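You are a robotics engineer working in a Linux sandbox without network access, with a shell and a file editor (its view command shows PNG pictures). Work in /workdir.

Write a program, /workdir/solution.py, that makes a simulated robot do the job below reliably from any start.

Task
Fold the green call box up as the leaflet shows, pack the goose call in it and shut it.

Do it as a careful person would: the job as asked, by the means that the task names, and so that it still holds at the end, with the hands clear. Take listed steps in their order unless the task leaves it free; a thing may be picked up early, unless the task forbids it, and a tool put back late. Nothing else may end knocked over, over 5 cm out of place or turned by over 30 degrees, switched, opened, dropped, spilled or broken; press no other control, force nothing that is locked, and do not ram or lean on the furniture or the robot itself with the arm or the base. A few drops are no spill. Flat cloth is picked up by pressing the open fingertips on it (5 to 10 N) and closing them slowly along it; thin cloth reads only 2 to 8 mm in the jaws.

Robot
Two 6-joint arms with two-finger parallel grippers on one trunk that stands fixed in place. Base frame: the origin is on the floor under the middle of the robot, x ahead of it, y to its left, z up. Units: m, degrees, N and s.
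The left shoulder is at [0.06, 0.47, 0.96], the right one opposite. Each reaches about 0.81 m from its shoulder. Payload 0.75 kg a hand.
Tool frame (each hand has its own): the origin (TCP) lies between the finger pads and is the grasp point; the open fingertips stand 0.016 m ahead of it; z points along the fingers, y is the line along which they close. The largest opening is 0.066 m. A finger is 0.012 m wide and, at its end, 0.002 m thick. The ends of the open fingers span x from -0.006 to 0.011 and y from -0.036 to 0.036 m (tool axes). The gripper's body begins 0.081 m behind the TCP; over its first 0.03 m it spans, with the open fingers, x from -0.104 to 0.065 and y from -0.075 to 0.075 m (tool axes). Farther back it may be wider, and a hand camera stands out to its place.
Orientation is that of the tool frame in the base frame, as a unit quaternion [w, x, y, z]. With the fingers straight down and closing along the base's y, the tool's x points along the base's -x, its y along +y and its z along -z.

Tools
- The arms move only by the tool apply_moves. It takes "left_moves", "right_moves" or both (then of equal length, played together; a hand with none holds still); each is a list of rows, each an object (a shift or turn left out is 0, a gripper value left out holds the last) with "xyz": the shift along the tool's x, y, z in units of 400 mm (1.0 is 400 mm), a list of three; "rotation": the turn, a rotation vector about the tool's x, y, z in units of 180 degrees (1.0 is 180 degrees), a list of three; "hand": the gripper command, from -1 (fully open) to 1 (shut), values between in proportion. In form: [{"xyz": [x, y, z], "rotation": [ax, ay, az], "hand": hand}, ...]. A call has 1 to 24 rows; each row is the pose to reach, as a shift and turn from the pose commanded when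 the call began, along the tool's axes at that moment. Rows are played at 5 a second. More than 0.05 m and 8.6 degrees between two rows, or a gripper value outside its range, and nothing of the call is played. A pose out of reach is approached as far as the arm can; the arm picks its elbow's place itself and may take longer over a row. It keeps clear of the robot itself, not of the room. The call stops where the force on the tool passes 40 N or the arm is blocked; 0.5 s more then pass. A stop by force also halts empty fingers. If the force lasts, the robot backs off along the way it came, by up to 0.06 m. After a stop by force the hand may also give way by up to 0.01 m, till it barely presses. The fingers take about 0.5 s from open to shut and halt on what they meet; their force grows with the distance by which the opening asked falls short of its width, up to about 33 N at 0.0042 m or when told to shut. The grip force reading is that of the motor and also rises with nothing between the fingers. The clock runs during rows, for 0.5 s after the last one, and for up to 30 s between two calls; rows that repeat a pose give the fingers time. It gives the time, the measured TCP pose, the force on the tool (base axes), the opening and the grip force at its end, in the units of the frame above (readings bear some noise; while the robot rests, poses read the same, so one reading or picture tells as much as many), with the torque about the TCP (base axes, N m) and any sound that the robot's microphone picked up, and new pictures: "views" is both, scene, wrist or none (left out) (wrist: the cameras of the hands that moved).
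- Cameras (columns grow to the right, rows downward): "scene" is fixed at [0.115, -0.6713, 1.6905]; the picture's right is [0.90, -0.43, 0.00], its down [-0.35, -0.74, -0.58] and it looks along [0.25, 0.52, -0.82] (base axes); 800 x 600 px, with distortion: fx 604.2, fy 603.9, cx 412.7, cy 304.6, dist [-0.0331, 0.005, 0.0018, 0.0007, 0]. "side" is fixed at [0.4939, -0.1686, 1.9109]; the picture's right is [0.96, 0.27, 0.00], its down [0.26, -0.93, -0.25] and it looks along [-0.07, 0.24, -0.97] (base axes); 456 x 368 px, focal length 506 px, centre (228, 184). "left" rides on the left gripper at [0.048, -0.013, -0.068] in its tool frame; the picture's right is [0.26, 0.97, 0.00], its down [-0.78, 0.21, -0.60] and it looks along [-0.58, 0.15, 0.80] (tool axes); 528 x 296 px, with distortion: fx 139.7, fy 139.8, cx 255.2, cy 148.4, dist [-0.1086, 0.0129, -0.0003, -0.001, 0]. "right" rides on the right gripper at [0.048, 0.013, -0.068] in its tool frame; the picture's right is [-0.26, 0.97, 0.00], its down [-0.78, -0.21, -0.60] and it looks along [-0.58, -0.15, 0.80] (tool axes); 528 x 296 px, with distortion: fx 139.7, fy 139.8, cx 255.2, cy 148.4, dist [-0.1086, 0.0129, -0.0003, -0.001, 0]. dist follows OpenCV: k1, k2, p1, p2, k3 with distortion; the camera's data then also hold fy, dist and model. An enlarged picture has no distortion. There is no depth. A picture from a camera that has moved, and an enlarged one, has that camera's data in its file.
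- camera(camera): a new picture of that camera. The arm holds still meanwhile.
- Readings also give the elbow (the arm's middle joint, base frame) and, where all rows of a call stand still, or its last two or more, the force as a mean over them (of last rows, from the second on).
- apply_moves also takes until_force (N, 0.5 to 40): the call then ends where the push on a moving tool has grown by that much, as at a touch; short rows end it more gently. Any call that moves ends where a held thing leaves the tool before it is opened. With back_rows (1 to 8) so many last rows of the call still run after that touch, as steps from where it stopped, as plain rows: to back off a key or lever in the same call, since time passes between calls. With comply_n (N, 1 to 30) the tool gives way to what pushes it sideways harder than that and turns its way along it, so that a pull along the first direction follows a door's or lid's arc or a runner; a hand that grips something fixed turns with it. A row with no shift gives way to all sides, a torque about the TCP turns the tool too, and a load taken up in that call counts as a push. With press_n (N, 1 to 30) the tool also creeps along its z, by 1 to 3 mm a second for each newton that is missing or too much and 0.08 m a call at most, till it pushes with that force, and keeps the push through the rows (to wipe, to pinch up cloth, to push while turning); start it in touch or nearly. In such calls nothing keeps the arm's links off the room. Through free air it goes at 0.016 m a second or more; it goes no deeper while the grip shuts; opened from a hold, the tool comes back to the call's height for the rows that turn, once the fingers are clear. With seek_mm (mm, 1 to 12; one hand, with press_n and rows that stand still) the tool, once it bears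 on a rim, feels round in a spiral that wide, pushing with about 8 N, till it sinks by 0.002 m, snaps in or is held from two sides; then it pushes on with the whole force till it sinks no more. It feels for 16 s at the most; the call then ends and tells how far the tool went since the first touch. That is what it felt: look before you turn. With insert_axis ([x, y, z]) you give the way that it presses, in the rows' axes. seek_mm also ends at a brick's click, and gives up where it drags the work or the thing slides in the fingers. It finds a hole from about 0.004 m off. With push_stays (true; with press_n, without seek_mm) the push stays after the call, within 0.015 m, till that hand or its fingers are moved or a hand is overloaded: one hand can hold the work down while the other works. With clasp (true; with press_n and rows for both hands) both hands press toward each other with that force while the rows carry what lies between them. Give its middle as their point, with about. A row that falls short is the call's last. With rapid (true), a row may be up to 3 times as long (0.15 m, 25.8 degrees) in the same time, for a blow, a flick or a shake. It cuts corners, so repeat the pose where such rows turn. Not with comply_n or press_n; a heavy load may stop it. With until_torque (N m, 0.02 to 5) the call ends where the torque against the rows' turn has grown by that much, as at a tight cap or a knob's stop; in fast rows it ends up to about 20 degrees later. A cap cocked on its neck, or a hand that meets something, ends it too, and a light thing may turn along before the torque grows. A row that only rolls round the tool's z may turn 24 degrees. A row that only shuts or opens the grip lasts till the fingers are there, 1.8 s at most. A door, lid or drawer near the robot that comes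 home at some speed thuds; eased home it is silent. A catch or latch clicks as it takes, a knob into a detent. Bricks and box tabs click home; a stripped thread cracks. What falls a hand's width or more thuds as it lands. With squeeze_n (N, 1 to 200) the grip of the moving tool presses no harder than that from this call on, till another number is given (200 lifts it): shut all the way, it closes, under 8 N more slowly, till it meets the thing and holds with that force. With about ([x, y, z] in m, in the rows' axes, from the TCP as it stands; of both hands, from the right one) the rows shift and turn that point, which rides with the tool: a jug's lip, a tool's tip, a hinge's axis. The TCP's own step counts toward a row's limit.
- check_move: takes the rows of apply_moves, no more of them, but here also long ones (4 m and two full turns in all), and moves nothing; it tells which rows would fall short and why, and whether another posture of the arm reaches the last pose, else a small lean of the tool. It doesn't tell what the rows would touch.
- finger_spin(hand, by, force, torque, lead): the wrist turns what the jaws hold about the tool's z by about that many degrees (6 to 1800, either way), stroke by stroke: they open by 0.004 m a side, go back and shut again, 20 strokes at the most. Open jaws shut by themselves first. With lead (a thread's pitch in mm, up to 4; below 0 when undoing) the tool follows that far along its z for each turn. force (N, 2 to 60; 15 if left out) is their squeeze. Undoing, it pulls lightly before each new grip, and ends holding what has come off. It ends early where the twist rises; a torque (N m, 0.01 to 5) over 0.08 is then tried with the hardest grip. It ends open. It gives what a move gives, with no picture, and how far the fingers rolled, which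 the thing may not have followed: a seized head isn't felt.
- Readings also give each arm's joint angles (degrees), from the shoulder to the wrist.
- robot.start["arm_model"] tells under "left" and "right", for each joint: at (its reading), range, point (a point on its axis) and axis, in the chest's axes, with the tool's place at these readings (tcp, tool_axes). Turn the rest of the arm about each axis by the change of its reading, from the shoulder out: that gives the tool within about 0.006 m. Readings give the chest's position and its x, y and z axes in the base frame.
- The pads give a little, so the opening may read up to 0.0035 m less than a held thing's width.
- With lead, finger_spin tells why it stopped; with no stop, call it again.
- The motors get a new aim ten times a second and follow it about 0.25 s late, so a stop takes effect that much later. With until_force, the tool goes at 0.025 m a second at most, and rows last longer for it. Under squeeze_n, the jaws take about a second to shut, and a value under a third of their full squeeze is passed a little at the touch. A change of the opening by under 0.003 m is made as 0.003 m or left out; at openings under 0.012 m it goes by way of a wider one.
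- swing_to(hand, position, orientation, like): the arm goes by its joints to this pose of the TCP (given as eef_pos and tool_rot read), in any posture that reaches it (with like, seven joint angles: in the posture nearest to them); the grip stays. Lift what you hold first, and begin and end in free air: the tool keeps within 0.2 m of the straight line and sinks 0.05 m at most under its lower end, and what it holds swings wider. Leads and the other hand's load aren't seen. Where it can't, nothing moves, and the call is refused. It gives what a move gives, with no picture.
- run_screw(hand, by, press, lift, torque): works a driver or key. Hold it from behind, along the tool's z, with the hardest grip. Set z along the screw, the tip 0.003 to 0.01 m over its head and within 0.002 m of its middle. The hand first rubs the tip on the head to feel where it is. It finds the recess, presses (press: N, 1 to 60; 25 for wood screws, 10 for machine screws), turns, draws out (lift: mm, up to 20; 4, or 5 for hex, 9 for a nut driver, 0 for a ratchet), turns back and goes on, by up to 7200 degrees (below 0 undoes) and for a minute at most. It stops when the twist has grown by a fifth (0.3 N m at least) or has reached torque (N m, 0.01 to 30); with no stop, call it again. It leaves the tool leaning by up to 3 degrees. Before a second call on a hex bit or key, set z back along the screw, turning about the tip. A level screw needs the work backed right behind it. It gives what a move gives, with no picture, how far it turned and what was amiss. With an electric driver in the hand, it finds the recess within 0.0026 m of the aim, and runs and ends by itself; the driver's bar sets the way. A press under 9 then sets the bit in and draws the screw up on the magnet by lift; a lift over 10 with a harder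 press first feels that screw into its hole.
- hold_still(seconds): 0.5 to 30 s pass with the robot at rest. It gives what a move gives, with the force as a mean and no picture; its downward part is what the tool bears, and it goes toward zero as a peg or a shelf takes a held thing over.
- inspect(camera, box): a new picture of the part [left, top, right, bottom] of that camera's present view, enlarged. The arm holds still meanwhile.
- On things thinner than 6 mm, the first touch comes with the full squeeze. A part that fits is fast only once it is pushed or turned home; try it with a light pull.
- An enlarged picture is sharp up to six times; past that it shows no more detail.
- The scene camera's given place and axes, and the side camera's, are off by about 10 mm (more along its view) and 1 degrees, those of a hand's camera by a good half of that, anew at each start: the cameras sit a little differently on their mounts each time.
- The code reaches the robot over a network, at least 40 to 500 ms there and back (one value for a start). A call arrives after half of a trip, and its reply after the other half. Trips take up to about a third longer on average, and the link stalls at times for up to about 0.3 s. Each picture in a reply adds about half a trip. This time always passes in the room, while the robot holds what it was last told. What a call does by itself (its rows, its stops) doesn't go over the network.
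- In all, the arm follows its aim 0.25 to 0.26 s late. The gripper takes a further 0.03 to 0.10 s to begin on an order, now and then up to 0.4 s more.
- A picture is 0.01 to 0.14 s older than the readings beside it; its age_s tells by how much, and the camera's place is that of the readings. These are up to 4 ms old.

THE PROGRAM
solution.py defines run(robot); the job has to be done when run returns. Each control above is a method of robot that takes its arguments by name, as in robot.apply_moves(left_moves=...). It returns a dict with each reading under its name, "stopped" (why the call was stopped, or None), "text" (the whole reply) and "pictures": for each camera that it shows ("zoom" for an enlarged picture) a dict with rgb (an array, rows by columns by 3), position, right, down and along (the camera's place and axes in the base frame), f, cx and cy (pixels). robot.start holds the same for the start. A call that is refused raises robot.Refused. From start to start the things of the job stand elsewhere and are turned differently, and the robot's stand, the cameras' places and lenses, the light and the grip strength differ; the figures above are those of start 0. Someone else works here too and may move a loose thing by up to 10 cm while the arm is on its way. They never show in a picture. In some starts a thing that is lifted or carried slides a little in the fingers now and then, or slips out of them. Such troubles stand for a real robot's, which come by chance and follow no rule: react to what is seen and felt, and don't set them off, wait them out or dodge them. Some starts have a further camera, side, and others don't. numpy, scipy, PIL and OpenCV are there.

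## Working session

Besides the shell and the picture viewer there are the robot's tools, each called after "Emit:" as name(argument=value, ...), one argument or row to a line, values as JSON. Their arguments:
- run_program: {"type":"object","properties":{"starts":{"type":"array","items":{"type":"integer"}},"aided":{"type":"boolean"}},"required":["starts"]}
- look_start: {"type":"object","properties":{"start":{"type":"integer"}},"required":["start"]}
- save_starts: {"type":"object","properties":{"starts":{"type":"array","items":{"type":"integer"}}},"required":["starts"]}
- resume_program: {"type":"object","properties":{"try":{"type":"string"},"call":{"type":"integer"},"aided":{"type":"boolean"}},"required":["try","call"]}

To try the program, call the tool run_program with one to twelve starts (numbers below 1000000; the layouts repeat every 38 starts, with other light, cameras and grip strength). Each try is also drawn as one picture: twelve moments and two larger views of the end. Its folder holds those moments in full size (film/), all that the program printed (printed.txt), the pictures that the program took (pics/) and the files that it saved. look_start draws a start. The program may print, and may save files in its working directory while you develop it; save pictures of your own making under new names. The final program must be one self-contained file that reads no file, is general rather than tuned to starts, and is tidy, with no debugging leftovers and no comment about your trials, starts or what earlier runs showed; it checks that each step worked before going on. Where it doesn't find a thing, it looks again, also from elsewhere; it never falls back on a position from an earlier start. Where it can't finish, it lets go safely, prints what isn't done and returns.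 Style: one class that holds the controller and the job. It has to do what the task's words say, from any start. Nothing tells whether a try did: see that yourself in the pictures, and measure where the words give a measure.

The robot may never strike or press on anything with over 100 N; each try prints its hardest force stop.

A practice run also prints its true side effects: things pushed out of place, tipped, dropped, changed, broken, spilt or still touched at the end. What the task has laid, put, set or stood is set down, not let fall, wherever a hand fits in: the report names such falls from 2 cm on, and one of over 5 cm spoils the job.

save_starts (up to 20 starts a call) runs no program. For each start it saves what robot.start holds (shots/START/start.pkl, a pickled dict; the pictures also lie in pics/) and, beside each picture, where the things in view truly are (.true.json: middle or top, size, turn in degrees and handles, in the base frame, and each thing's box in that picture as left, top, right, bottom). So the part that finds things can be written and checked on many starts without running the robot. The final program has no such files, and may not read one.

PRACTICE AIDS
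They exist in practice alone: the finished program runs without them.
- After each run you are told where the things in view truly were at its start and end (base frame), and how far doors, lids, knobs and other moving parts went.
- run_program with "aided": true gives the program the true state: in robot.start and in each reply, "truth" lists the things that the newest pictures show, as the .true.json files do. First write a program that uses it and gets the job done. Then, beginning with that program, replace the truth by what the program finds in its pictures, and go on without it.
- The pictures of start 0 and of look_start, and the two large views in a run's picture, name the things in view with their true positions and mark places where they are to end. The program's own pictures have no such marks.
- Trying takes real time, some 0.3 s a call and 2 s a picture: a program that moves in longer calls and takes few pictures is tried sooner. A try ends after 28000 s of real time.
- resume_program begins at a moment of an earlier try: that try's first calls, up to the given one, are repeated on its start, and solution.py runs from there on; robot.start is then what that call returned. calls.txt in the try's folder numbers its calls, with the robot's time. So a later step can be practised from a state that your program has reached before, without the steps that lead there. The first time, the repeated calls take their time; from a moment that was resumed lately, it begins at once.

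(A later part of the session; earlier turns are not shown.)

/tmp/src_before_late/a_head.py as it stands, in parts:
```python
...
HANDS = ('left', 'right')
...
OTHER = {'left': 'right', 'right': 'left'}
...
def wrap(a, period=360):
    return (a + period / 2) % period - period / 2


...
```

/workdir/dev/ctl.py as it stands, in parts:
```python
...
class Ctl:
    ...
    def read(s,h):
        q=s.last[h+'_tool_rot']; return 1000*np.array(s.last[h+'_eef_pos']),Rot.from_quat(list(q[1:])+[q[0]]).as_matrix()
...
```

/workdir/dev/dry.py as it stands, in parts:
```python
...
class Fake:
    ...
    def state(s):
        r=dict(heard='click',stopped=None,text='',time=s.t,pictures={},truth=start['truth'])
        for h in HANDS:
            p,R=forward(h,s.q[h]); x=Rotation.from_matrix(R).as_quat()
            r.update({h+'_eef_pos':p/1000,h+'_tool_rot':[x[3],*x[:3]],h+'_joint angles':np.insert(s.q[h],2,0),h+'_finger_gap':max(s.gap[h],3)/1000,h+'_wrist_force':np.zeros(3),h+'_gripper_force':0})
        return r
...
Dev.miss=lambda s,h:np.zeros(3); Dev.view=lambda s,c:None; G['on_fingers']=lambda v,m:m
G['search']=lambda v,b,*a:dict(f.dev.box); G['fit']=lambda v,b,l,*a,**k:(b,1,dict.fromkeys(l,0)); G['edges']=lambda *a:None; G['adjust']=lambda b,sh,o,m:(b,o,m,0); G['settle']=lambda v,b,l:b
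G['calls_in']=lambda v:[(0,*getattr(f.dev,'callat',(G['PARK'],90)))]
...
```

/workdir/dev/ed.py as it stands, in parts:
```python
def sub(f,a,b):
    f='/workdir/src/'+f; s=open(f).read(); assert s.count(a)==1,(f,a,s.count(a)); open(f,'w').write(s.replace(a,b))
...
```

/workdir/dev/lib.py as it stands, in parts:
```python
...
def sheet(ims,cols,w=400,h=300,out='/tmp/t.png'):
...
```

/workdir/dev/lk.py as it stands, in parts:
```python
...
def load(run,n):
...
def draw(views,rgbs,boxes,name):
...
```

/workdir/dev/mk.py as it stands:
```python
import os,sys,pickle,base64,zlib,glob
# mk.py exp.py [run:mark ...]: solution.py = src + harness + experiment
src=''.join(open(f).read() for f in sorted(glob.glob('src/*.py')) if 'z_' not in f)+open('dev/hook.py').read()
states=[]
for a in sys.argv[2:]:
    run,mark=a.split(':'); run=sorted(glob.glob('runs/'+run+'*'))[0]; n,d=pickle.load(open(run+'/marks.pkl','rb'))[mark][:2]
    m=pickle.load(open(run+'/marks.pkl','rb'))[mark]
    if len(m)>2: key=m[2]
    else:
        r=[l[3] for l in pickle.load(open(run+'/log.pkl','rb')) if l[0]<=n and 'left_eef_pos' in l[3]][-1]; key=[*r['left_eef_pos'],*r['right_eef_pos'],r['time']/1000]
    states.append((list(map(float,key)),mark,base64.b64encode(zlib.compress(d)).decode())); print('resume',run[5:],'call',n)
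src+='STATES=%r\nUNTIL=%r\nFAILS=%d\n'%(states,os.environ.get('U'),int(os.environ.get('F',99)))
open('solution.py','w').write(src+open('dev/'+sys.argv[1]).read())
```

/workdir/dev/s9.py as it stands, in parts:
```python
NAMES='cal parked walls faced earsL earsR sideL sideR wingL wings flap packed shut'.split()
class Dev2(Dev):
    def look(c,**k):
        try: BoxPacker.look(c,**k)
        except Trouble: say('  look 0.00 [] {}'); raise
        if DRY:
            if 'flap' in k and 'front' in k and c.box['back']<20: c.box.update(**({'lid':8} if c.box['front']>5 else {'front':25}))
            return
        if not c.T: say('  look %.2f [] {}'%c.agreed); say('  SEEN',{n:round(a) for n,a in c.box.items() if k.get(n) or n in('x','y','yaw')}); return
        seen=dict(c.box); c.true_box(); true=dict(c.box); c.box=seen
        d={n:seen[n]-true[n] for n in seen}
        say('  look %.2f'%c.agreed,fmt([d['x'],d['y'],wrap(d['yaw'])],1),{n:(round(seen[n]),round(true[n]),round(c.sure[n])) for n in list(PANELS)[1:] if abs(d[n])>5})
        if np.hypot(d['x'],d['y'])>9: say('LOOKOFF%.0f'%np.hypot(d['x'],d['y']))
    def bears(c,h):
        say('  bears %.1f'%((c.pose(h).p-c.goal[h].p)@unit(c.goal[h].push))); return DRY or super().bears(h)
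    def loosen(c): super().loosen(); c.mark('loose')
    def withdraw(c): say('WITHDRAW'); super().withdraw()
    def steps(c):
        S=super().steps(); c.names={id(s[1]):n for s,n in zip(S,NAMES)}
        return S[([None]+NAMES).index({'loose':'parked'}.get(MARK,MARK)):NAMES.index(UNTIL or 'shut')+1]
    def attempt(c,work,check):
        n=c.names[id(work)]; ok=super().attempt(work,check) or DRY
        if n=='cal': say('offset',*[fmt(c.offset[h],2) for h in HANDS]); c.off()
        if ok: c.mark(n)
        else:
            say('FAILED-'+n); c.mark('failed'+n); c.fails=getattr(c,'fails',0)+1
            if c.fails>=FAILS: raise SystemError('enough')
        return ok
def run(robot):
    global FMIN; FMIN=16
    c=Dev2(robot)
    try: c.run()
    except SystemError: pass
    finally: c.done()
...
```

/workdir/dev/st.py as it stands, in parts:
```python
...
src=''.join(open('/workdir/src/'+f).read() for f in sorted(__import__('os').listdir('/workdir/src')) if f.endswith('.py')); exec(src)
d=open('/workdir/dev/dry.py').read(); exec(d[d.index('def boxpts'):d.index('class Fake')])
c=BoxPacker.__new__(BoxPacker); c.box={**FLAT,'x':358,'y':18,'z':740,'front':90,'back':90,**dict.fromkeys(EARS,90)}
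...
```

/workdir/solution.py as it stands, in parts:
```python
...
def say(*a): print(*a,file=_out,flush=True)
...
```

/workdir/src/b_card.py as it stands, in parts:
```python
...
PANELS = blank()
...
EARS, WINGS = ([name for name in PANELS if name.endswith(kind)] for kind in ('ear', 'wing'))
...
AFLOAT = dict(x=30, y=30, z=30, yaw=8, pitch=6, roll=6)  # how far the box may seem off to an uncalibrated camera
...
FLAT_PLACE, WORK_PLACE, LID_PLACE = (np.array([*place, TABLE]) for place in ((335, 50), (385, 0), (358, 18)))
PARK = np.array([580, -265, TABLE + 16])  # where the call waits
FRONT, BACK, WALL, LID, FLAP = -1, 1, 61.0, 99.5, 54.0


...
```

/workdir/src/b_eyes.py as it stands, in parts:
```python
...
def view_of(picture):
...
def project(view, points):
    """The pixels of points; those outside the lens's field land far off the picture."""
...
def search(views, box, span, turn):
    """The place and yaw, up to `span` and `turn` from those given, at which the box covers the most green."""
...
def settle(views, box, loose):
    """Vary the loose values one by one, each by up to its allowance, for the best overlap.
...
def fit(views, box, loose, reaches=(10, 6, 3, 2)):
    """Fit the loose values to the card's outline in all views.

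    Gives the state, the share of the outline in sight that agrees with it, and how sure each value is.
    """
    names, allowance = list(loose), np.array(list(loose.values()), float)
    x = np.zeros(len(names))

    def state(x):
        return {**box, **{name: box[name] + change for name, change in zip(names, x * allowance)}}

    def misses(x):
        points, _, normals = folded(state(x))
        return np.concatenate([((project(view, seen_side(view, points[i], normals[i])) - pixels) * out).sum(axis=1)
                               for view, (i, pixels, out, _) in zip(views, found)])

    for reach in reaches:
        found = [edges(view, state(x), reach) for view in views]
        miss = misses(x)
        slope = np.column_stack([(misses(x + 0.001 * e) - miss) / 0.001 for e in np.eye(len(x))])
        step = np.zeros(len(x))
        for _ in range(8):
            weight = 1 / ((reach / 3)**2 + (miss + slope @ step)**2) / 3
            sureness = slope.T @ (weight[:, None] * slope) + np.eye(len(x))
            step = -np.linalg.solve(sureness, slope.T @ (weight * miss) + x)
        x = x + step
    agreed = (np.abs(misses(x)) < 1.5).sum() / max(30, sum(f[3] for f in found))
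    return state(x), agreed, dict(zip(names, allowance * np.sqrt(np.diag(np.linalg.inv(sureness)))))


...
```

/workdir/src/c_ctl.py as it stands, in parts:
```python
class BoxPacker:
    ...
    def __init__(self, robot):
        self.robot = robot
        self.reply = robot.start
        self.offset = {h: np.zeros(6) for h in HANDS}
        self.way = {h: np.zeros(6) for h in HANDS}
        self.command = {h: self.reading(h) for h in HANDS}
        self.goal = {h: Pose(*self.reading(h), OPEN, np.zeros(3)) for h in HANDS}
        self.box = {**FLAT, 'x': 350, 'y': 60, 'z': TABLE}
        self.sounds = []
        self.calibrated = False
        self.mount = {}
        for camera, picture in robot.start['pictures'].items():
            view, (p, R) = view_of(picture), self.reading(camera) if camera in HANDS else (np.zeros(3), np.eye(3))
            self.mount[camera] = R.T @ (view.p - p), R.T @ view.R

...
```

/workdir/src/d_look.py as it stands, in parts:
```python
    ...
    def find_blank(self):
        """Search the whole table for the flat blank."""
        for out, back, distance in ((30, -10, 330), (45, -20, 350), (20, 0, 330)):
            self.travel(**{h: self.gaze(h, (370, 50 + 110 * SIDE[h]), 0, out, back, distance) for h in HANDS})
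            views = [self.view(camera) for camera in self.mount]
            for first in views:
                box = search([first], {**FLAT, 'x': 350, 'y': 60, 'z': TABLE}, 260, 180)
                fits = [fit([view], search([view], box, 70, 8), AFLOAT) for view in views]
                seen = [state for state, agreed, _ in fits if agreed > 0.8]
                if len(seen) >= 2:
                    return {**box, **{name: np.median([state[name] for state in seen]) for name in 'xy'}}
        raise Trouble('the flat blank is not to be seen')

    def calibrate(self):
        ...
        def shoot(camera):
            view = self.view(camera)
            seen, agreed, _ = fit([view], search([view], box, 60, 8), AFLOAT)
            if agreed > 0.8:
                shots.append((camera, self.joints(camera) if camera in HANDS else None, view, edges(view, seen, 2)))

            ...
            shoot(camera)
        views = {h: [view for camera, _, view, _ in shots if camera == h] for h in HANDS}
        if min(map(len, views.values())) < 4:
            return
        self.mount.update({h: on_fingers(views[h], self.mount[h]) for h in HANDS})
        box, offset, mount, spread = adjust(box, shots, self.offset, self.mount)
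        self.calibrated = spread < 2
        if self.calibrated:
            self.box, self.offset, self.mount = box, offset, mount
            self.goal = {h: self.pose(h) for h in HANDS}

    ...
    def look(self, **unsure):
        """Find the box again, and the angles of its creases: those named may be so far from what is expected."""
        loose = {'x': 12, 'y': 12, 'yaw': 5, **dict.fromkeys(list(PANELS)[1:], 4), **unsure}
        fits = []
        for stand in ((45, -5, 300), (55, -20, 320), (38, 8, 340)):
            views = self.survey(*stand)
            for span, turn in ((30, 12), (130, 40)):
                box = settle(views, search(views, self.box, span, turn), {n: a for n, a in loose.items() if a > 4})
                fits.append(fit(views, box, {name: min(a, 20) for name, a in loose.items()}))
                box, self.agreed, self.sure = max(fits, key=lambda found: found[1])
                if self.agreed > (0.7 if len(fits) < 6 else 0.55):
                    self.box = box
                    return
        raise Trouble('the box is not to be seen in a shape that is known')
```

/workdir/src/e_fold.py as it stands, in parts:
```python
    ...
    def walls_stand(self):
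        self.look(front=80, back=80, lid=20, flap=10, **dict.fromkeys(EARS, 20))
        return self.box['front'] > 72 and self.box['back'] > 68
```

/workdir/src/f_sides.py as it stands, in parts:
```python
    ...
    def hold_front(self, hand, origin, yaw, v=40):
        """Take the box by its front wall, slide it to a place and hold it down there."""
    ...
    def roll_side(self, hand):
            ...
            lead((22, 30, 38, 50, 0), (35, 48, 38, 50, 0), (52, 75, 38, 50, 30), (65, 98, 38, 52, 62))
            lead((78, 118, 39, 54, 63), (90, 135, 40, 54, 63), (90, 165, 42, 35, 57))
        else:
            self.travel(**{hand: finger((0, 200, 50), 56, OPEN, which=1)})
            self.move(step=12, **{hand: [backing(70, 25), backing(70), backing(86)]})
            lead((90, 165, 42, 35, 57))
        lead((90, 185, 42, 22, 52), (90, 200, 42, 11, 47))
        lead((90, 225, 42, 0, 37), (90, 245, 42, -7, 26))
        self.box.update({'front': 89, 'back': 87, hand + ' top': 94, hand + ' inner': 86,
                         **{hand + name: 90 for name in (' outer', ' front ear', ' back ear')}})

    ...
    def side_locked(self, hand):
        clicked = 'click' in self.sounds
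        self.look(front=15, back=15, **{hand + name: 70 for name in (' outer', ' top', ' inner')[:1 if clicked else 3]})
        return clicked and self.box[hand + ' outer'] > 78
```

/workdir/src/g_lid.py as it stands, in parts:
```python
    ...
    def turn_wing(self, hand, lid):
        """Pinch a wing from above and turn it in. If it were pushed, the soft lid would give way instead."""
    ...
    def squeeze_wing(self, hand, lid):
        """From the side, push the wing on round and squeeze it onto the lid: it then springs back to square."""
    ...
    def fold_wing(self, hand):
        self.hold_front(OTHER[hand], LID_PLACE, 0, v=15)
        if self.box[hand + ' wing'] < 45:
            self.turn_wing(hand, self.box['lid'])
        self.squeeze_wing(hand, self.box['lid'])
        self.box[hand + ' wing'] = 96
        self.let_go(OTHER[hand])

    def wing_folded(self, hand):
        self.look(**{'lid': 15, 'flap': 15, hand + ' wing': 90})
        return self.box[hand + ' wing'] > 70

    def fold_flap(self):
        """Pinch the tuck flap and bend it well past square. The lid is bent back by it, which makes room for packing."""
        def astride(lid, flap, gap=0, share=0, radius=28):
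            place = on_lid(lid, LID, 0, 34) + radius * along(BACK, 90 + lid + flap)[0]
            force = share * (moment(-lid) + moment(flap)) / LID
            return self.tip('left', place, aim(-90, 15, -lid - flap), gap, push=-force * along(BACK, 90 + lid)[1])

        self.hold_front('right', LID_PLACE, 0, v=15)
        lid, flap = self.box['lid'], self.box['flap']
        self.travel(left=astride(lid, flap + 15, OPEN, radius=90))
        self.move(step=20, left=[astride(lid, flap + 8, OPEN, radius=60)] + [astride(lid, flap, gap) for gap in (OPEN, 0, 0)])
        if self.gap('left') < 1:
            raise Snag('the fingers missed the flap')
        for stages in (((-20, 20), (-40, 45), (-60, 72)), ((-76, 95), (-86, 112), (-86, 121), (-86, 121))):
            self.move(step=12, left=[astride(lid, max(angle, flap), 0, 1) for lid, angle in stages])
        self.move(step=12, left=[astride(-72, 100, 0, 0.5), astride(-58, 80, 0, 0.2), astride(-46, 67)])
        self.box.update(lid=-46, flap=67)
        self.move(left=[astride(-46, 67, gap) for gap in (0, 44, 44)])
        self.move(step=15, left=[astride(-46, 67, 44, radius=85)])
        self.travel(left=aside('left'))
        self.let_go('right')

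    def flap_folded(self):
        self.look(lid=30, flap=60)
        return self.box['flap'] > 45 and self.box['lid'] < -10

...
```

```bash
cd /workdir && cat dev/lib.py | head -20; cat > /tmp/t.py <<'P'
exec(open('/workdir/dev/lk.py').read())
import functools; _pl=pickle.load
TRAY={'front':90,'back':90,**dict.fromkeys(EARS,90),**{h+n:a for h in HANDS for n,a in((' outer',90),(' top',94),(' inner',86))}}
for run in sorted(glob.glob('runs/078*')):
    M=pickle.load(open(run+'/marks.pkl','rb'))
    for mark,uns,exp in (('wingL',{'lid':12,'left wing':90},{'lid':-2,'flap':0,'left wing':96,'right wing':0}),('wings',{'lid':12,'right wing':90},{'lid':-2,'flap':0,'left wing':96,'right wing':96}),
         ('flap',{'lid':40,'flap':60},{'lid':-46,'flap':66,'left wing':96,'right wing':96}),('shut',{'lid':60},{'lid':91,'flap':88,'left wing':96,'right wing':96})):
        views,prior,true,rgb=load(run[5:],M[mark][0]); prior.update(TRAY); prior.update(exp)
        loose={'x':12,'y':12,'yaw':5,**uns}
        box=settle(views,search(views,prior,30,12),{n:a for n,a in loose.items() if a>4}); b,ag,sure=fit(views,box,{n:min(a,20) for n,a in loose.items()})
        print(run[-2:],mark,len(views),'%.2f'%ag,' '.join('%s %.0f(%.0f)'%(n,b[n]-true[n],true[n]) if n in PANELS else '%.1f'%wrap(b[n]-true[n]) for n in loose))
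P
python3 /tmp/t.py
```

```text
import glob,pickle,json,time,sys,os
exec(''.join(open(f).read() for f in sorted(glob.glob('/workdir/src/*.py')) if 'z_' not in f))
np.set_printoptions(precision=1,suppress=True,linewidth=200)
def draw(view,rgb,box,k=2,crop=True):
    im=cv2.resize(np.asarray(rgb)[...,::-1].copy(),None,fx=k,fy=k,interpolation=cv2.INTER_CUBIC)
    P,_,N=folded(box); px=project(view,seen_side(view,P,N)); q=(px+.5)*k-.5
    for i in range(len(RIMS)): cv2.polylines(im,[np.round(16*q[OWNER==i]).astype(np.int32)],True,(255,0,255),1,cv2.LINE_AA,4)
    i,p,_,_=edges(view,box,2)
    for u in (p+.5)*k-.5: cv2.circle(im,tuple(np.round(u).astype(int)),1,(0,255,255),-1)
    if crop:
        lo=np.clip(q.min(0)-25,0,None).astype(int); hi=np.clip(q.max(0)+25,lo+20,None).astype(int); im=im[lo[1]:hi[1],lo[0]:hi[0]]
    return im
def sheet(ims,cols,w=400,h=300,out='/tmp/t.png'):
    T=[]
    for im in ims:
        t=np.zeros((h,w,3),np.uint8)
        if im.size:
            k=min(w/im.shape[1],h/im.shape[0]); im=cv2.resize(im,(max(1,int(im.shape[1]*k)),max(1,int(im.shape[0]*k))),interpolation=cv2.INTER_AREA); t[:im.shape[0],:im.shape[1]]=im
        T.append(t)
    while len(T)%cols: T.append(0*T[0])
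80 wingL 4 0.78 -2.5 2.9 0.5 lid -1(-6) left wing 0(94)
80 wings 4 0.77 -2.3 3.3 1.1 lid -1(-6) right wing 2(97)
80 flap 4 0.90 -1.7 3.1 0.4 lid -1(-48) flap 1(64)
80 shut 4 0.85 -2.5 2.8 0.5 lid 40(92)
81 wingL 4 0.73 4.9 1.6 0.1 lid 1(-3) left wing 0(96)
81 wings 4 0.74 3.0 1.8 -0.1 lid -0(-4) right wing -1(97)
81 flap 4 0.83 1.7 0.9 -0.1 lid -1(-46) flap 1(65)
81 shut 4 0.86 1.2 1.7 0.9 lid -0(92)
82 wingL 4 0.82 -3.5 -0.9 -0.2 lid -0(-1) left wing 3(96)
82 wings 4 0.76 -3.1 -0.7 0.1 lid -0(-3) right wing 6(96)
82 flap 4 0.86 -2.8 -0.9 0.5 lid -0(-48) flap -0(65)
82 shut 4 0.82 -4.2 0.1 -0.2 lid -1(92)
83 wingL 4 0.80 -0.2 -0.8 -0.5 lid -1(-2) left wing 0(95)
83 wings 4 0.76 0.7 -0.2 -0.7 lid -1(-3) right wing 2(97)
83 flap 4 0.90 0.2 -1.7 -0.3 lid -1(-46) flap 1(64)
83 shut 4 0.87 0.3 -1.1 -0.8 lid 35(92)
84 wingL 4 0.62 -0.4 0.8 -0.0 lid -0(2) left wing 4(93)
84 wings 4 0.75 -0.0 1.9 1.5 lid -4(-4) right wing 13(81)
84 flap 4 0.68 -0.5 -0.0 -0.7 lid -1(-45) flap -7(63)
84 shut 4 0.80 -0.2 1.1 0.2 lid -6(92)
85 wingL 4 0.79 12.6 -3.4 0.2 lid 5(-3) left wing -2(96)
85 wings 4 0.88 9.8 -2.5 1.1 lid 4(-4) right wing 1(96)
85 flap 4 0.77 9.6 -2.9 0.1 lid 1(-46) flap 4(64)
85 shut 4 0.81 9.4 -3.1 0.6 lid 33(92)
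```

```bash
cd /workdir && cat > /tmp/t.py <<'P'
exec(open('/workdir/dev/lk.py').read()); d2=draw
exec(open('/workdir/dev/lib.py').read())
TRAY={'front':90,'back':90,**dict.fromkeys(EARS,90),**{h+n:a for h in HANDS for n,a in((' outer',90),(' top',94),(' inner',86))}}
ims=[]
for run in ('078_start81','078_start84'):
    M=pickle.load(open('runs/'+run+'/marks.pkl','rb'))
    views,prior,true,rgb=load(run,M['wingL'][0]); prior.update(TRAY); prior.update({'lid':-2,'flap':0,'left wing':96,'right wing':0})
    b,ag,sure=fit(views,prior,{'x':12,'y':12,'yaw':5,'lid':12,'left wing':20}); print(ag,[round(fit([v],b,{'x':.01})[1],2) for v in views])
    ims+=[draw(v,r,b,3) for v,r in zip(views,rgb)]
sheet(ims,4,380,380)
P
python3 /tmp/t.py
```

```text
0.7325301204819277 [np.float64(0.47), np.float64(0.81), np.float64(0.6), np.float64(1.01)]
0.6122699386503068 [np.float64(0.0), np.float64(0.75), np.float64(0.68), np.float64(0.73)]
```

View /tmp/t.png

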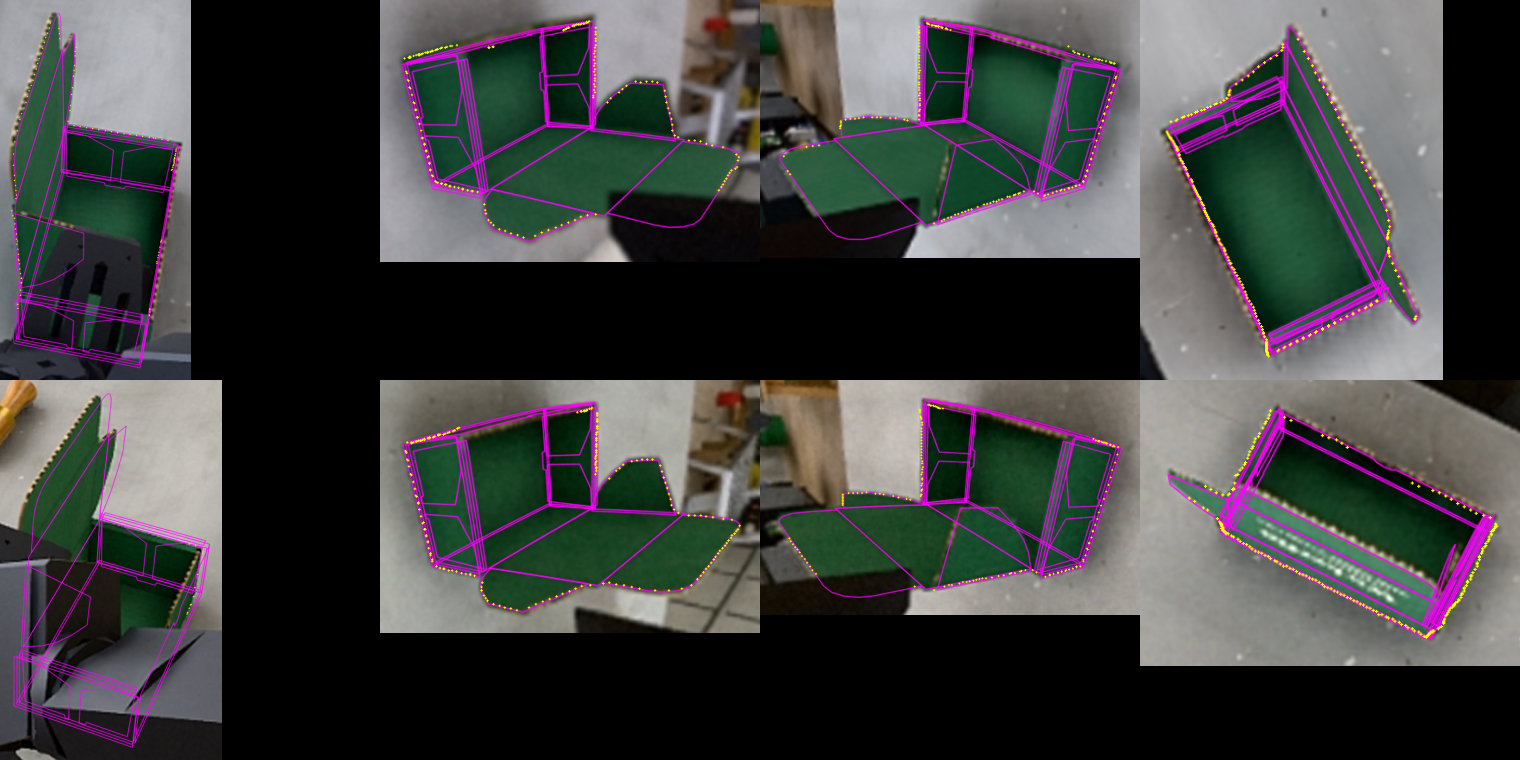

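```bash
cd /workdir && cat > /tmp/t.py <<'P'
exec(open('/workdir/dev/lib.py').read())
for run in sorted(glob.glob('runs/07[5-8]*')):
    P=pickle.load(open(run+'/pics.pkl','rb')); M=pickle.load(open(run+'/marks.pkl','rb')); n=M['cal'][0]
    out=[]
    for c in ('scene','side'):
        ps=[p for p in P if p['camera']==c and p['n']<=n]
        if not ps: continue
        p=ps[-1]; after=[q for q in P if q['n']>n][0]; v=view_of(p['picture']); box=after['box']
        seen,ag,_=fit([v],search([v],box,60,8),AFLOAT)
        out.append('%s %.2f moved %.0f'%(c,ag,np.linalg.norm(after['mount'][c][0]-p['mount'][c][0])))
    L=pickle.load(open(run+'/log.pkl','rb')); last={}; jumps=[]
    for l in L:
        for t in l[3].get('truth',[]):
            if t['name'] in('goose call','green call box'):
                c=1000*np.array(t['centre']); w=l[6]['where']
                if t['name'] in last and np.linalg.norm(c-last[t['name']])>12 and ('travel' in w or 'take_call' in w or 'view' in w): jumps.append('%d:%s%.0f@%s'%(l[0],t['name'][-3:],np.linalg.norm(c-last[t['name']]),[x for x in w if x not in('call','play','move','travel')][-1]))
                last[t['name']]=c
    print(run[5:],*out,*jumps)
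P
python3 /tmp/t.py
```

```text
075_start55 scene 0.80 moved 17 side 1.02 moved 13
075_start56 scene 1.01 moved 26 side 0.99 moved 2 333:all83@take_call
075_start57 scene 1.00 moved 11 side 1.00 moved 5 352:all79@take_call
075_start58 scene 0.91 moved 9 side 1.01 moved 11 289:box14@fold_wing
075_start59 scene 0.65 moved 0 side 1.00 moved 9
075_start60 scene 1.08 moved 13 side 1.00 moved 11
075_start61 scene 1.00 moved 20 side 1.04 moved 6
075_start62 scene 1.01 moved 5 side 1.00 moved 8
076_start63 scene 1.00 moved 9 side 1.02 moved 6
076_start64 scene 1.02 moved 25 side 1.02 moved 12 51:all83@take_call 312:box171@release_flap
076_start66 scene 1.02 moved 7 side 1.01 moved 17 262:box15@fold_wing 340:box18@shut_lid
076_start67 scene 0.96 moved 16 side 1.02 moved 17 284:box18@fold_wing
076_start68 scene 0.98 moved 16 side 1.01 moved 8
076_start69 scene 1.03 moved 16 side 0.86 moved 9
076_start70 scene 0.96 moved 7 side 1.01 moved 3 299:box12@fold_wing
076_start71 scene 1.01 moved 19 side 1.00 moved 15 342:box23@take_flap 342:all18@take_flap
077_start72 scene 1.02 moved 29 side 1.01 moved 4 49:all81@take_call 280:box23@hold_front 291:box96@survey
077_start73 scene 0.73 moved 0 side 1.00 moved 5 49:all72@take_call 283:box24@hold_front 294:box211@survey 295:box15@view
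077_start74 scene 1.02 moved 3 side 1.00 moved 8 49:all64@take_call 311:box22@hold_front 322:box74@survey 327:box70@hold_front 338:box38@survey
077_start75 scene 1.02 moved 21 side 0.99 moved 6 283:box25@hold_front 294:box195@survey 295:box31@view 296:box14@view
077_start76 scene 0.94 moved 13 side 1.01 moved 6 295:box22@hold_front 306:box42@survey
077_start77 scene 1.04 moved 7 side 1.03 moved 9 302:box20@hold_front 313:box204@survey
077_start78 scene 1.01 moved 19 side 1.00 moved 1 298:box21@hold_front 309:box214@survey 310:box136@view 311:box46@view
077_start79 scene 0.97 moved 6 side 1.05 moved 12 283:box23@hold_front 294:box219@survey
078_start80 scene 1.01 moved 18 side 1.00 moved 3
078_start81 scene 0.95 moved 12 side 1.00 moved 5
078_start82 scene 1.00 moved 13 side 1.02 moved 6
078_start83 scene 1.00 moved 10 side 1.01 moved 15
078_start84 scene 0.59 moved 0 side 1.00 moved 7
078_start85 scene 0.91 moved 27 side 1.04 moved 11
```

```bash
cd /workdir && python3 - <<'P'
import pickle,glob,json,numpy as np
for f in sorted(glob.glob('shots/*/start.pkl'),key=lambda f:int(f.split('/')[1])):
    s=pickle.load(open(f,'rb')); n=f.split('/')[1]
    T={t['name']:t for c in s['pictures'] for t in json.load(open('shots/%s/pics/000_%s.true.json'%(n,c)))['things']}
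    b=T.get('green call box'); c=T.get('goose call'); l=T.get('leaflet')
    print(n,'S' if 'side' in s['pictures'] else '-',*[('(%d,%d,%d)'%(1000*t['centre'][0],1000*t['centre'][1],t['yaw']+a) if t else '-') for t,a in((b,90),(c,0),(l,0))],end=' | ' if int(n)%2==0 else '\n')
P
```

```text
0 S (377,205,37) (513,-82,-123) - | 1 S (288,68,-6) (491,-181,-64) -
2 S (263,156,-1) (381,-222,-96) - | 3 S (311,82,23) (415,-133,36) -
4 S (356,152,-3) (412,-194,89) - | 5 S (363,3,6) (444,-218,47) -
6 S (315,46,-26) (402,-242,-56) - | 7 S (353,168,16) (483,-144,145) -
8 S (348,35,0) (434,-280,-23) - | 9 S (337,189,0) (398,-58,23) -
10 S (337,61,21) (384,-362,85) - | 11 S (317,86,14) (582,-177,-105) -
12 S (292,61,28) (472,-143,-78) - | 13 S (351,120,-7) (479,-119,-165) -
14 S (331,33,17) (357,-281,-60) - | 15 S (230,50,-3) (315,-258,-122) -
16 S (281,174,-13) (433,-27,57) - | 17 S (299,61,-23) (377,-327,-126) -
18 S (241,40,-14) (410,-198,-129) - | 19 S (374,97,-32) (503,-171,124) -
20 S (311,158,22) (351,-247,133) - | 21 S (341,29,13) (399,-267,-81) -
22 S (331,133,4) (328,-204,64) - | 23 S (291,-22,-3) (361,-369,69) -
24 S (340,93,1) (525,-116,21) - | 25 S (295,186,-19) (404,-226,-167) -
26 S (296,186,20) (349,-154,-178) - | 27 S (355,160,11) (666,-172,-178) -
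28 S (337,190,34) (369,-172,-25) - | 29 S (322,83,-28) (374,-213,178) -
30 S (371,125,-37) (577,-108,175) - | 31 S (324,154,9) (556,-100,-138) -
32 S (313,112,-38) (404,-190,104) - | 33 S (280,81,30) (325,-167,109) -
34 S (296,15,33) (409,-281,-86) - | 35 S (382,51,24) (388,-218,138) -
36 S (306,215,5) (458,12,174) - | 37 S (259,116,33) (420,-83,38) -
```

Emit:
look_start(
  start=27,
)

```text
time: 0.0
left_eef_pos: [0.4008, 0.2372, 0.9856]
left_tool_rot: [-0.006, 0.002, 1.0, 0.005]
left_wrist_force: [0.4, -0.1, 0.8]
left_torque: [0.0, 0.03, 0.05]
left_finger_gap: 0.066
left_gripper_force: 0.1
left_joint angles: [34.4, 12.1, 0.0, 88.5, -0.1, 80.2, 34.2]
left_elbow: [0.1599, 0.4019, 1.2408]
right_eef_pos: [0.3634, -0.6667, 0.9919]
right_tool_rot: [-0.012, 0.001, 1.0, 0.007]
right_wrist_force: [0.9, 0.3, 0.0]
right_torque: [-0.01, 0.01, 0.01]
right_finger_gap: 0.066
right_gripper_force: 0.1
right_joint angles: [-32.9, 2.9, 0.0, 99.6, -0.2, 79.1, -32.8]
right_elbow: [0.123, -0.5099, 1.2568]
chest position: [0.0, 0.0, 0.9601]
chest axes: [[1.0, 0.0, 0.0], [0.0, 1.0, 0.0], [0.0, 0.0, 1.0]]
pictures: runs/079_start27/pics/000_scene.png, runs/079_start27/pics/000_right.png, runs/079_start27/pics/000_left.png, runs/079_start27/pics/000_side.png
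```

```bash
cd /workdir && cat > /tmp/t.py <<'P'
exec(open('/workdir/dev/lib.py').read())
# top-down maps of the table plane from the scene camera, for several layouts
ims=[]
for n in (27,11,30,15):
    s=pickle.load(open('shots/%d/start.pkl'%n,'rb')); row=[]
    for cam in ('scene','side'):
        v=view_of(s['pictures'][cam]); X,Y=np.meshgrid(np.arange(1000,50,-3.),np.arange(600,-600,-3.),indexing='ij')
        px=project(v,np.stack([X,Y,0*X+740],-1)).astype(np.float32); im=cv2.remap(np.ascontiguousarray(s['pictures'][cam]['rgb'][...,::-1]),px[...,0],px[...,1],cv2.INTER_LINEAR)
        for x in range(200,1000,100): cv2.putText(im,str(x),(0,(1000-x)//3),0,.35,(0,0,255)); cv2.line(im,(25,(1000-x)//3),(400,(1000-x)//3),(0,0,255),1)
        for y in range(-400,500,200): cv2.putText(im,str(y),((600-y)//3,10),0,.35,(0,0,255)); cv2.line(im,((600-y)//3,12),((600-y)//3,320),(0,0,255),1)
        row.append(im)
    ims.append(np.vstack(row))
cv2.imwrite('/tmp/t.png',np.hstack(ims))
P
python3 /tmp/t.py
```

```text
(no output)
```

View /tmp/t.png

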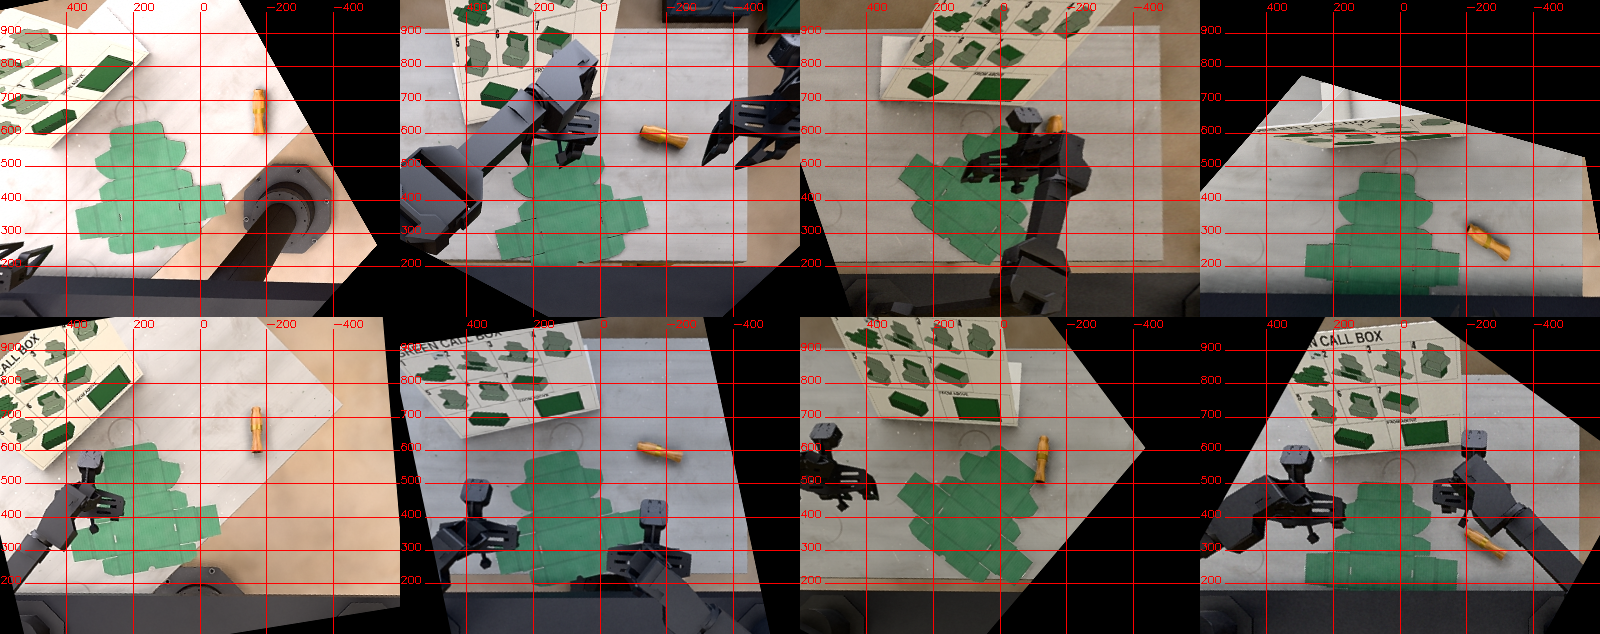

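```bash
cd /workdir && cat > /tmp/e.py <<'P'
exec(open('/workdir/dev/ed.py').read())
sub('c_ctl.py',"""        self.sounds = []
""","""        self.known = dict.fromkeys(['flap', *WINGS], 0)  # creases that are locked or still flat
        self.sounds = []
""")
sub('d_look.py',"""        loose = {'x': 12, 'y': 12, 'yaw': 5, **dict.fromkeys(list(PANELS)[1:], 4), **unsure}
""","""        self.box.update(self.known)
        loose = {'x': 12, 'y': 12, 'yaw': 5, **{name: 4 for name in list(PANELS)[1:] if name not in self.known}, **unsure}
""")
sub('d_look.py',"""            self.box, self.offset, self.mount = box, offset, mount
""","""            self.box, self.offset = box, offset
            self.mount = {camera: mount[camera] for camera, *_ in shots}
""")
sub('e_fold.py',"lid=20, flap=10, ","lid=20, ")
sub('f_sides.py',"""        return clicked and self.box[hand + ' outer'] > 78""","""        if not clicked or self.box[hand + ' outer'] < 78:
            return False
        self.known.update(front=90, back=89, **{hand + ' ' + name: angle for name, angle in LOCKED_SIDE.items()})
        return True""")
sub('f_sides.py',"""        self.box.update({'front': 89, 'back': 87, hand + ' top': 94, hand + ' inner': 86,
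                         **{hand + name: 90 for name in (' outer', ' front ear', ' back ear')}})""",
"""        self.box.update(front=89, back=87, **{hand + ' ' + name: angle for name, angle in LOCKED_SIDE.items()})""")
sub('b_card.py',"""FRONT, BACK, WALL, LID, FLAP = -1, 1, 61.0, 99.5, 54.0
""","""FRONT, BACK, WALL, LID = -1, 1, 61.0, 99.5
LOCKED_SIDE = {'outer': 90, 'top': 94, 'inner': 86, 'front ear': 90, 'back ear': 90}
""")
sub('g_lid.py',"""        self.hold_front(OTHER[hand], LID_PLACE, 0, v=15)
        if self.box[hand + ' wing'] < 45:
            self.turn_wing(hand, self.box['lid'])
        self.squeeze_wing(hand, self.box['lid'])
""","""        self.known.pop(hand + ' wing', None)
        lid = self.box['lid'] if abs(self.box['lid']) > 15 else -2
        self.hold_front(OTHER[hand], LID_PLACE, 0, v=15)
        if self.box[hand + ' wing'] < 45:
            self.turn_wing(hand, lid)
        self.squeeze_wing(hand, lid)
""")
sub('g_lid.py',"""        self.look(**{'lid': 15, 'flap': 15, hand + ' wing': 90})
        return self.box[hand + ' wing'] > 70""","""        self.look(**{'lid': 15, hand + ' wing': 90})
        return self.box[hand + ' wing'] > 77""")
sub('g_lid.py',"""        self.hold_front('right', LID_PLACE, 0, v=15)
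        lid, flap""","""        self.known.pop('flap', None)
        self.hold_front('right', LID_PLACE, 0, v=15)
        lid, flap""")
sub('g_lid.py',"self.look(lid=30, flap=60)\n","self.look(lid=45, flap=65)\n")
P
python3 /tmp/e.py; grep -n "FLAP\b" src/*.py; sed -n '/== sideR/,/== flap/p' runs/078_start85/out.txt | cut -c1-190 | grep -n "stopped" -B3 -A5; for r in runs/078*; do grep -A4 "tab t" $r/out.txt | cut -c1-120 | grep "Lt=\|Rt=" | tr '\n' ' '; echo; done
```

```text
#219 L[-6 83 62] e[-1 1 -3] g0.0 | Li=92 Lt=87 #220 L[-5 110 110] e[0 -0 0] g0.0 | Li=91 Lt=88 box=(401,-7,741,-12) #243 R[-6 83 64] e[-1 1 -1] g0.0 F[-3 2 16] | Ri=85 Rt=94 
#219 L[-4 83 64] e[1 1 -1] g0.0 | Li=85 Lt=94 #243 R[-7 83 64] e[-2 1 -1] g0.0 F[-6 1 16] | Ri=85 Rt=94 
#267 L[-6 83 64] e[-1 1 -1] g0.0 F[-2 0 17] | Li=86 Lt=93 #268 L[-5 110 111] e[0 0 1] g0.0 F[13 -5 -9] | Lt=94 box=(400,-1,741,-12) #291 R[-7 84 64] e[-2 2 -1] g0.0 F[-5 0 16] | Ri=84 Rt=95 box=(403,2,743,11,1) 
#255 L[-6 82 64] e[-1 -0 -1] g0.0 | Li=86 Lt=94 #279 R[-7 83 64] e[-2 1 -1] g0.0 F[-4 1 16] | Ri=86 Rt=94 
#219 L[-7 84 63] e[-2 2 -2] g0.0 | Li=84 Lt=95 #243 R[-6 83 64] e[-1 1 -1] g0.0 F[-8 3 19] | Ri=85 Rt=94 
#222 L[-7 83 64] e[-2 1 -1] g0.0 | Li=85 Lt=94 box=(392,-3,742,-11) #246 R[-4 83 64] e[1 1 -1] g0.0 | Ri=85 Rt=94 box=(392,4,742,11) 
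```

```bash
cd /workdir && cat > /tmp/e.py <<'P'
exec(open('/workdir/dev/ed.py').read())
sub('d_look.py',"""                box, self.agreed, self.sure = max(fits, key=lambda found: found[1])
                if self.agreed > (0.7 if len(fits) < 6 else 0.55):
""","""                box, agreed = max(fits, key=lambda found: found[1])
                if agreed > 0.7 - 0.03 * (len(fits) - 1):
""")
sub('d_look.py',"for state, agreed, _ in fits","for state, agreed in fits")
sub('d_look.py',"seen, agreed, _ = fit(","seen, agreed = fit(")
sub('b_eyes.py',"""    return state(x), agreed, dict(zip(names, allowance * np.sqrt(np.diag(np.linalg.inv(sureness)))))""","""    return state(x), agreed""")
sub('b_eyes.py',"""    \"\"\"Fit the loose values to the card's outline in all views.

    Gives the state, the share of the outline in sight that agrees with it, and how sure each value is.
    \"\"\"
""","""    \"\"\"Fit the loose values to the card's outline in all views; gives the state and the share of outline that agrees.\"\"\"
""")
s=open('/workdir/dev/s9.py').read()
s=s.replace("class Dev2(Dev):\n    def look(c,**k):\n","FITS=[]; _fit=fit\ndef fit(*a,**k): r=_fit(*a,**k); FITS.append(r[1]); return r\nclass Dev2(Dev):\n    def look(c,**k):\n        FITS.clear()\n")
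s=s.replace("        if not c.T: say('  look","        c.agreed=max(FITS)\n        if not c.T: say('  look").replace(",round(c.sure[n]))",")")
s=s.replace("    c=Dev2(robot)\n","    c=Dev2(robot)\n    if NOSIDE and not STATE: c.mount.pop('side')\n")
open('/workdir/dev/s9.py','w').write(s)
s=open('/workdir/dev/mk.py').read()
s=s.replace("open('solution.py','w')","src+='NOSIDE=%s\\n'%os.environ.get('NS',0)\nopen('solution.py','w')")
open('/workdir/dev/mk.py','w').write(s)
s=open('/workdir/dev/dry.py').read()
s=s.replace("(b,1,dict.fromkeys(l,0))","(b,1)")
open('/workdir/dev/dry.py','w').write(s)
P
python3 /tmp/e.py; F=2 python3 dev/mk.py s9.py && python3 dev/dry.py 1 | tail -4; grep -n "stopped" runs/078_start85/out.txt | cut -c1-250; grep "offset\|seen-true" runs/07[5-8]*/out.txt | grep seen | sed 's/runs.//; s/.out.txt: *seen-true//' | tr '\n' ' '
```

```text
  #233 ['steer:642'] {'left body': 6}
== shut call 249 t=659
The box is folded, packed and shut.
time 659 calls 249
85:#122 L[17 -22 6] e[-58 -0 -90] R[-13 17 31] e[6 -5 0] g0.0 | Lfe=-25 Rbe=1 Rfe=-25 box=(336,55,741,95) stopped in row 2 (left hand): the force on the tool passed its limit at 40 N (the readings are from after the 
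075_start55 [0.7 1.0 0.5] 075_start56 [3.4 -2.5 -0.4] 075_start57 [-3.7 3.6 0.2] 075_start58 [-1.7 -0.7 0.0] 075_start59 [-1.6 1.4 1.4] 075_start60 [-6.5 2.5 0.6] 075_start61 [1.7 -1.0 -0.6] 075_start62 [2.7 -1.5 -0.1] 076_start63 [-2.2 1.9 0.2] 076_start64 [-2.1 4.5 0.8] 076_start66 [2.3 3.4 0.6] 076_start67 [2.5 -0.6 -1.1] 076_start68 [4.0 0.4 0.1] 076_start69 [4.3 -1.3 -0.8] 076_start70 [3.4 -0.6 0.3] 076_start71 [-0.0 -0.2 -0.0] 077_start72 [3.5 -1.0 -0.1] 077_start73 [-2.9 -1.0 -0.6] 077_start74 [-6.0 0.1 0.1] 077_start75 [0.6 6.0 0.7] 077_start76 [1.8 -0.5 -0.5] 077_start77 [0.4 -0.3 0.3] 077_start78 [-1.4 1.4 0.2] 077_start79 [1.1 -1.5 0.2] 078_start80 [-4.2 2.8 1.2] 078_start81 [0.8 0.6 0.7] 078_start82 [-3.3 -0.5 -0.1] 078_start83 [0.6 -1.2 -0.6] 078_start84 [-1.9 0.5 -0.2] 078_start85 [8.8 -2.3 -0.1] 
```

```bash
cd /workdir && sed -n '78,92p' runs/078_start85/out.txt | cut -c1-330; echo; grep -h "stopped" runs/07[5-8]*/out.txt | sed 's/ |.*stopped/ stopped/' | cut -c1-170 | head -30; cat > /tmp/t.py <<'P'
import pickle,glob
for run in sorted(glob.glob('runs/07[5-8]*')):
    for l in pickle.load(open(run+'/log.pkl','rb')):
        if l[3].get('stopped'): print(run[5:],l[0],[x for x in l[6]['where'] if x not in('call','play','move','attempt','run','<lambda>')][-2:],l[3]['stopped'][:60])
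P
python3 /tmp/t.py
```

```text
#116 L[16 -21 6] e[1 0 0] F[6 3 21] R[-102 22 4] e[-0 0 -1] | box=(335,54,741,95)
#117 R[-93 22 27] e[3 0 3] | F=35
#118 R[-73 24 44] e[1 1 5] | F=63 box=(335,53,742,95)
#119 R[-47 19 49] e[6 -3 3] | F=97 box=(335,53,741,95)
#120 R[-25 15 38] e[6 -7 -3] | F=129
#121 R[-17 15 29] e[2 -6 -2] F[-19 -10 19] | F=145 Lfe=-19 Rfe=-19
  bears 2.6
#122 L[17 -22 6] e[-58 -0 -90] R[-13 17 31] e[6 -5 0] g0.0 | Lfe=-25 Rbe=1 Rfe=-25 box=(336,55,741,95) stopped in row 2 (left hand): the force on the tool passed its limit at 40 N (the readings are from after the 
#123 | F=144 Lfe=-23 Rfe=-23
#124 | Lfe=-20 Rfe=-20 box=(336,56,741,95)
#125 L[74 -21 94] e[-1 1 -2] R[-12 17 30] e[7 -5 -1] g0.0 | F=146 Lfe=-22 Rfe=-22
#126 L[284 -0 70] e[-1 -0 -0] | Lid=13
#127 L[286 1 13] e[1 1 -1] | Lfe=-23 Rfe=-23
#128 L[253 1 4] e[1 1 -1] |
#129 L[54 -2 146] e[0 -2 2] | B=55 Lid=56

#260 L[5 89 32] e[1 -3 16] g8.6 stopped in row 8 (left hand): the force on the tool passed its limit at 40 N (the readings are from after the 
#264 L[5 88 31] e[1 -4 15] g9.0 stopped in row 2 (left hand): the force on the tool passed its limit at 40 N (the readings are from after the 
#257 L[51 29 175] e[8 4 -2] g1.8 R[45 62 125] e[-13 -10 3] g13.7 stopped in row 5 (right hand): the arm was blocked; the commanded pose is now the measured one
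#260 L[49 30 171] e[7 5 -5] g1.8 R[45 62 123] e[-14 -10 1] g13.7 stopped in row 3 (right hand): the arm was blocked; the commanded pose is now the measured one
#128 R[-107 28 2] e[5 -5 -1] stopped in row 7 (left hand): the force on the tool passed its limit at 40 N (the readings are from after the 
#320 R[14 -21 71] e[3 -20 48] g29.5 stopped in row 14 (right hand): the force on the tool passed its limit at 40 N (the readings are from after th
#323 R[14 -21 71] e[3 -20 48] g29.5 stopped in row 5 (right hand): the force on the tool passed its limit at 46 N (the readings are from after the
#326 R[15 -22 71] e[4 -21 61] g29.5 stopped in row 14 (right hand): the force on the tool passed its limit at 42 N (the readings are from after th
#329 R[16 -23 71] e[4 -21 61] g29.5 stopped in row 7 (right hand): the force on the tool passed its limit at 54 N (the readings are from after the
#332 R[20 -23 73] e[65 -21 -45] stopped in row 5 (right hand): the force on the tool passed its limit at 40 N (the readings are from after the
#335 R[21 -23 73] e[65 -21 -45] stopped in row 7 (right hand): the force on the tool passed its limit at 40 N (the readings are from after the
#107 R[-112 30 3] e[0 -2 -0] stopped in row 7 (left hand): the force on the tool passed its limit at 40 N (the readings are from after the 
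#285 L[60 70 117] e[16 16 -1] stopped in row 3 (left hand): the held thing left the tool; the commanded pose is now the measured one
#143 L[16 -21 7] e[-59 1 -89] R[-12 17 33] e[7 -4 3] g0.0 stopped in row 1 (left hand): the force on the tool passed its limit at 40 N (the readings are from after the 
#122 L[16 -20 6] e[-59 2 -90] R[-12 17 30] e[7 -5 -0] g0.0 stopped in row 1 (left hand): the force on the tool passed its limit at 40 N (the readings are from after the 
#275 R[4 91 25] e[-0 -1 9] g9.1 stopped in row 8 (right hand): the force on the tool passed its limit at 40 N (the readings are from after the
#322 L[62 70 118] e[18 16 0] stopped in row 3 (left hand): the held thing left the tool; the commanded pose is now the measured one
#365 L[-3 14 76] e[11 3 15] stopped in row 2 (left hand): the force on the tool passed its limit at 40 N (the readings are from after the 
#370 R[11 96 67] e[1 -44 -34] g0.0 stopped in row 2 (left hand): the force on the tool passed its limit at 40 N (the readings are from after the 
#81 R[-112 31 1] e[-0 -2 -2] stopped in row 6 (left hand): the force on the tool passed its limit at 40 N (the readings are from after the 
#138 L[16 -20 6] e[-59 2 -90] R[-11 16 32] e[8 -6 1] g0.0 stopped in row 2 (left hand): the force on the tool passed its limit at 40 N (the readings are from after the 
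#92 R[-113 34 2] e[-1 2 -1] stopped in row 6 (left hand): the force on the tool passed its limit at 40 N (the readings are from after the 
#122 L[17 -22 6] e[-58 -0 -90] R[-13 17 31] e[6 -5 0] g0.0 stopped in row 2 (left hand): the force on the tool passed its limit at 40 N (the readings are from after the 
075_start57 260 ['lock_side', 'seat_tab'] stopped in row 8 (left hand): the force on the tool passed i
075_start57 264 ['lock_side', 'seat_tab'] stopped in row 2 (left hand): the force on the tool passed i
075_start58 257 ['bend_flap', 'turn'] stopped in row 5 (right hand): the arm was blocked; the comm
075_start58 260 ['bend_flap', 'turn'] stopped in row 3 (right hand): the arm was blocked; the comm
075_start61 128 ['loosen', 'pry_front'] stopped in row 7 (left hand): the force on the tool passed i
076_start63 320 ['put_call_in', 'carry'] stopped in row 14 (right hand): the force on the tool passed
076_start63 323 ['put_call_in', 'carry'] stopped in row 5 (right hand): the force on the tool passed 
076_start63 326 ['put_call_in', 'carry'] stopped in row 14 (right hand): the force on the tool passed
076_start63 329 ['put_call_in', 'carry'] stopped in row 7 (right hand): the force on the tool passed 
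076_start63 332 ['pack_call', 'put_call_in'] stopped in row 5 (right hand): the force on the tool passed 
076_start63 335 ['pack_call', 'put_call_in'] stopped in row 7 (right hand): the force on the tool passed 
076_start64 107 ['loosen', 'pry_front'] stopped in row 7 (left hand): the force on the tool passed i
076_start66 285 ['<genexpr>', 'fold_wing'] stopped in row 3 (left hand): the held thing left the tool; 
076_start67 143 ['fold_walls', 'fold_front'] stopped in row 1 (left hand): the force on the tool passed i
076_start68 122 ['fold_walls', 'fold_front'] stopped in row 1 (left hand): the force on the tool passed i
076_start70 275 ['lock_side', 'seat_tab'] stopped in row 8 (right hand): the force on the tool passed 
076_start70 322 ['<genexpr>', 'fold_wing'] stopped in row 3 (left hand): the held thing left the tool; 
076_start71 365 ['shut_lid', 'steer'] stopped in row 2 (left hand): the force on the tool passed i
076_start71 370 ['<genexpr>', 'shut_lid'] stopped in row 2 (left hand): the force on the tool passed i
077_start77 81 ['loosen', 'pry_front'] stopped in row 6 (left hand): the force on the tool passed i
077_start77 138 ['fold_walls', 'fold_front'] stopped in row 2 (left hand): the force on the tool passed i
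077_start78 92 ['loosen', 'pry_front'] stopped in row 6 (left hand): the force on the tool passed i
078_start85 122 ['fold_walls', 'fold_front'] stopped in row 2 (left hand): the force on the tool passed i
```

```bash
cd /workdir && NS=1 F=3 python3 dev/mk.py s9.py && python3 dev/dry.py 1 | tail -2
```

```text
The box is folded, packed and shut.
time 659 calls 249
```

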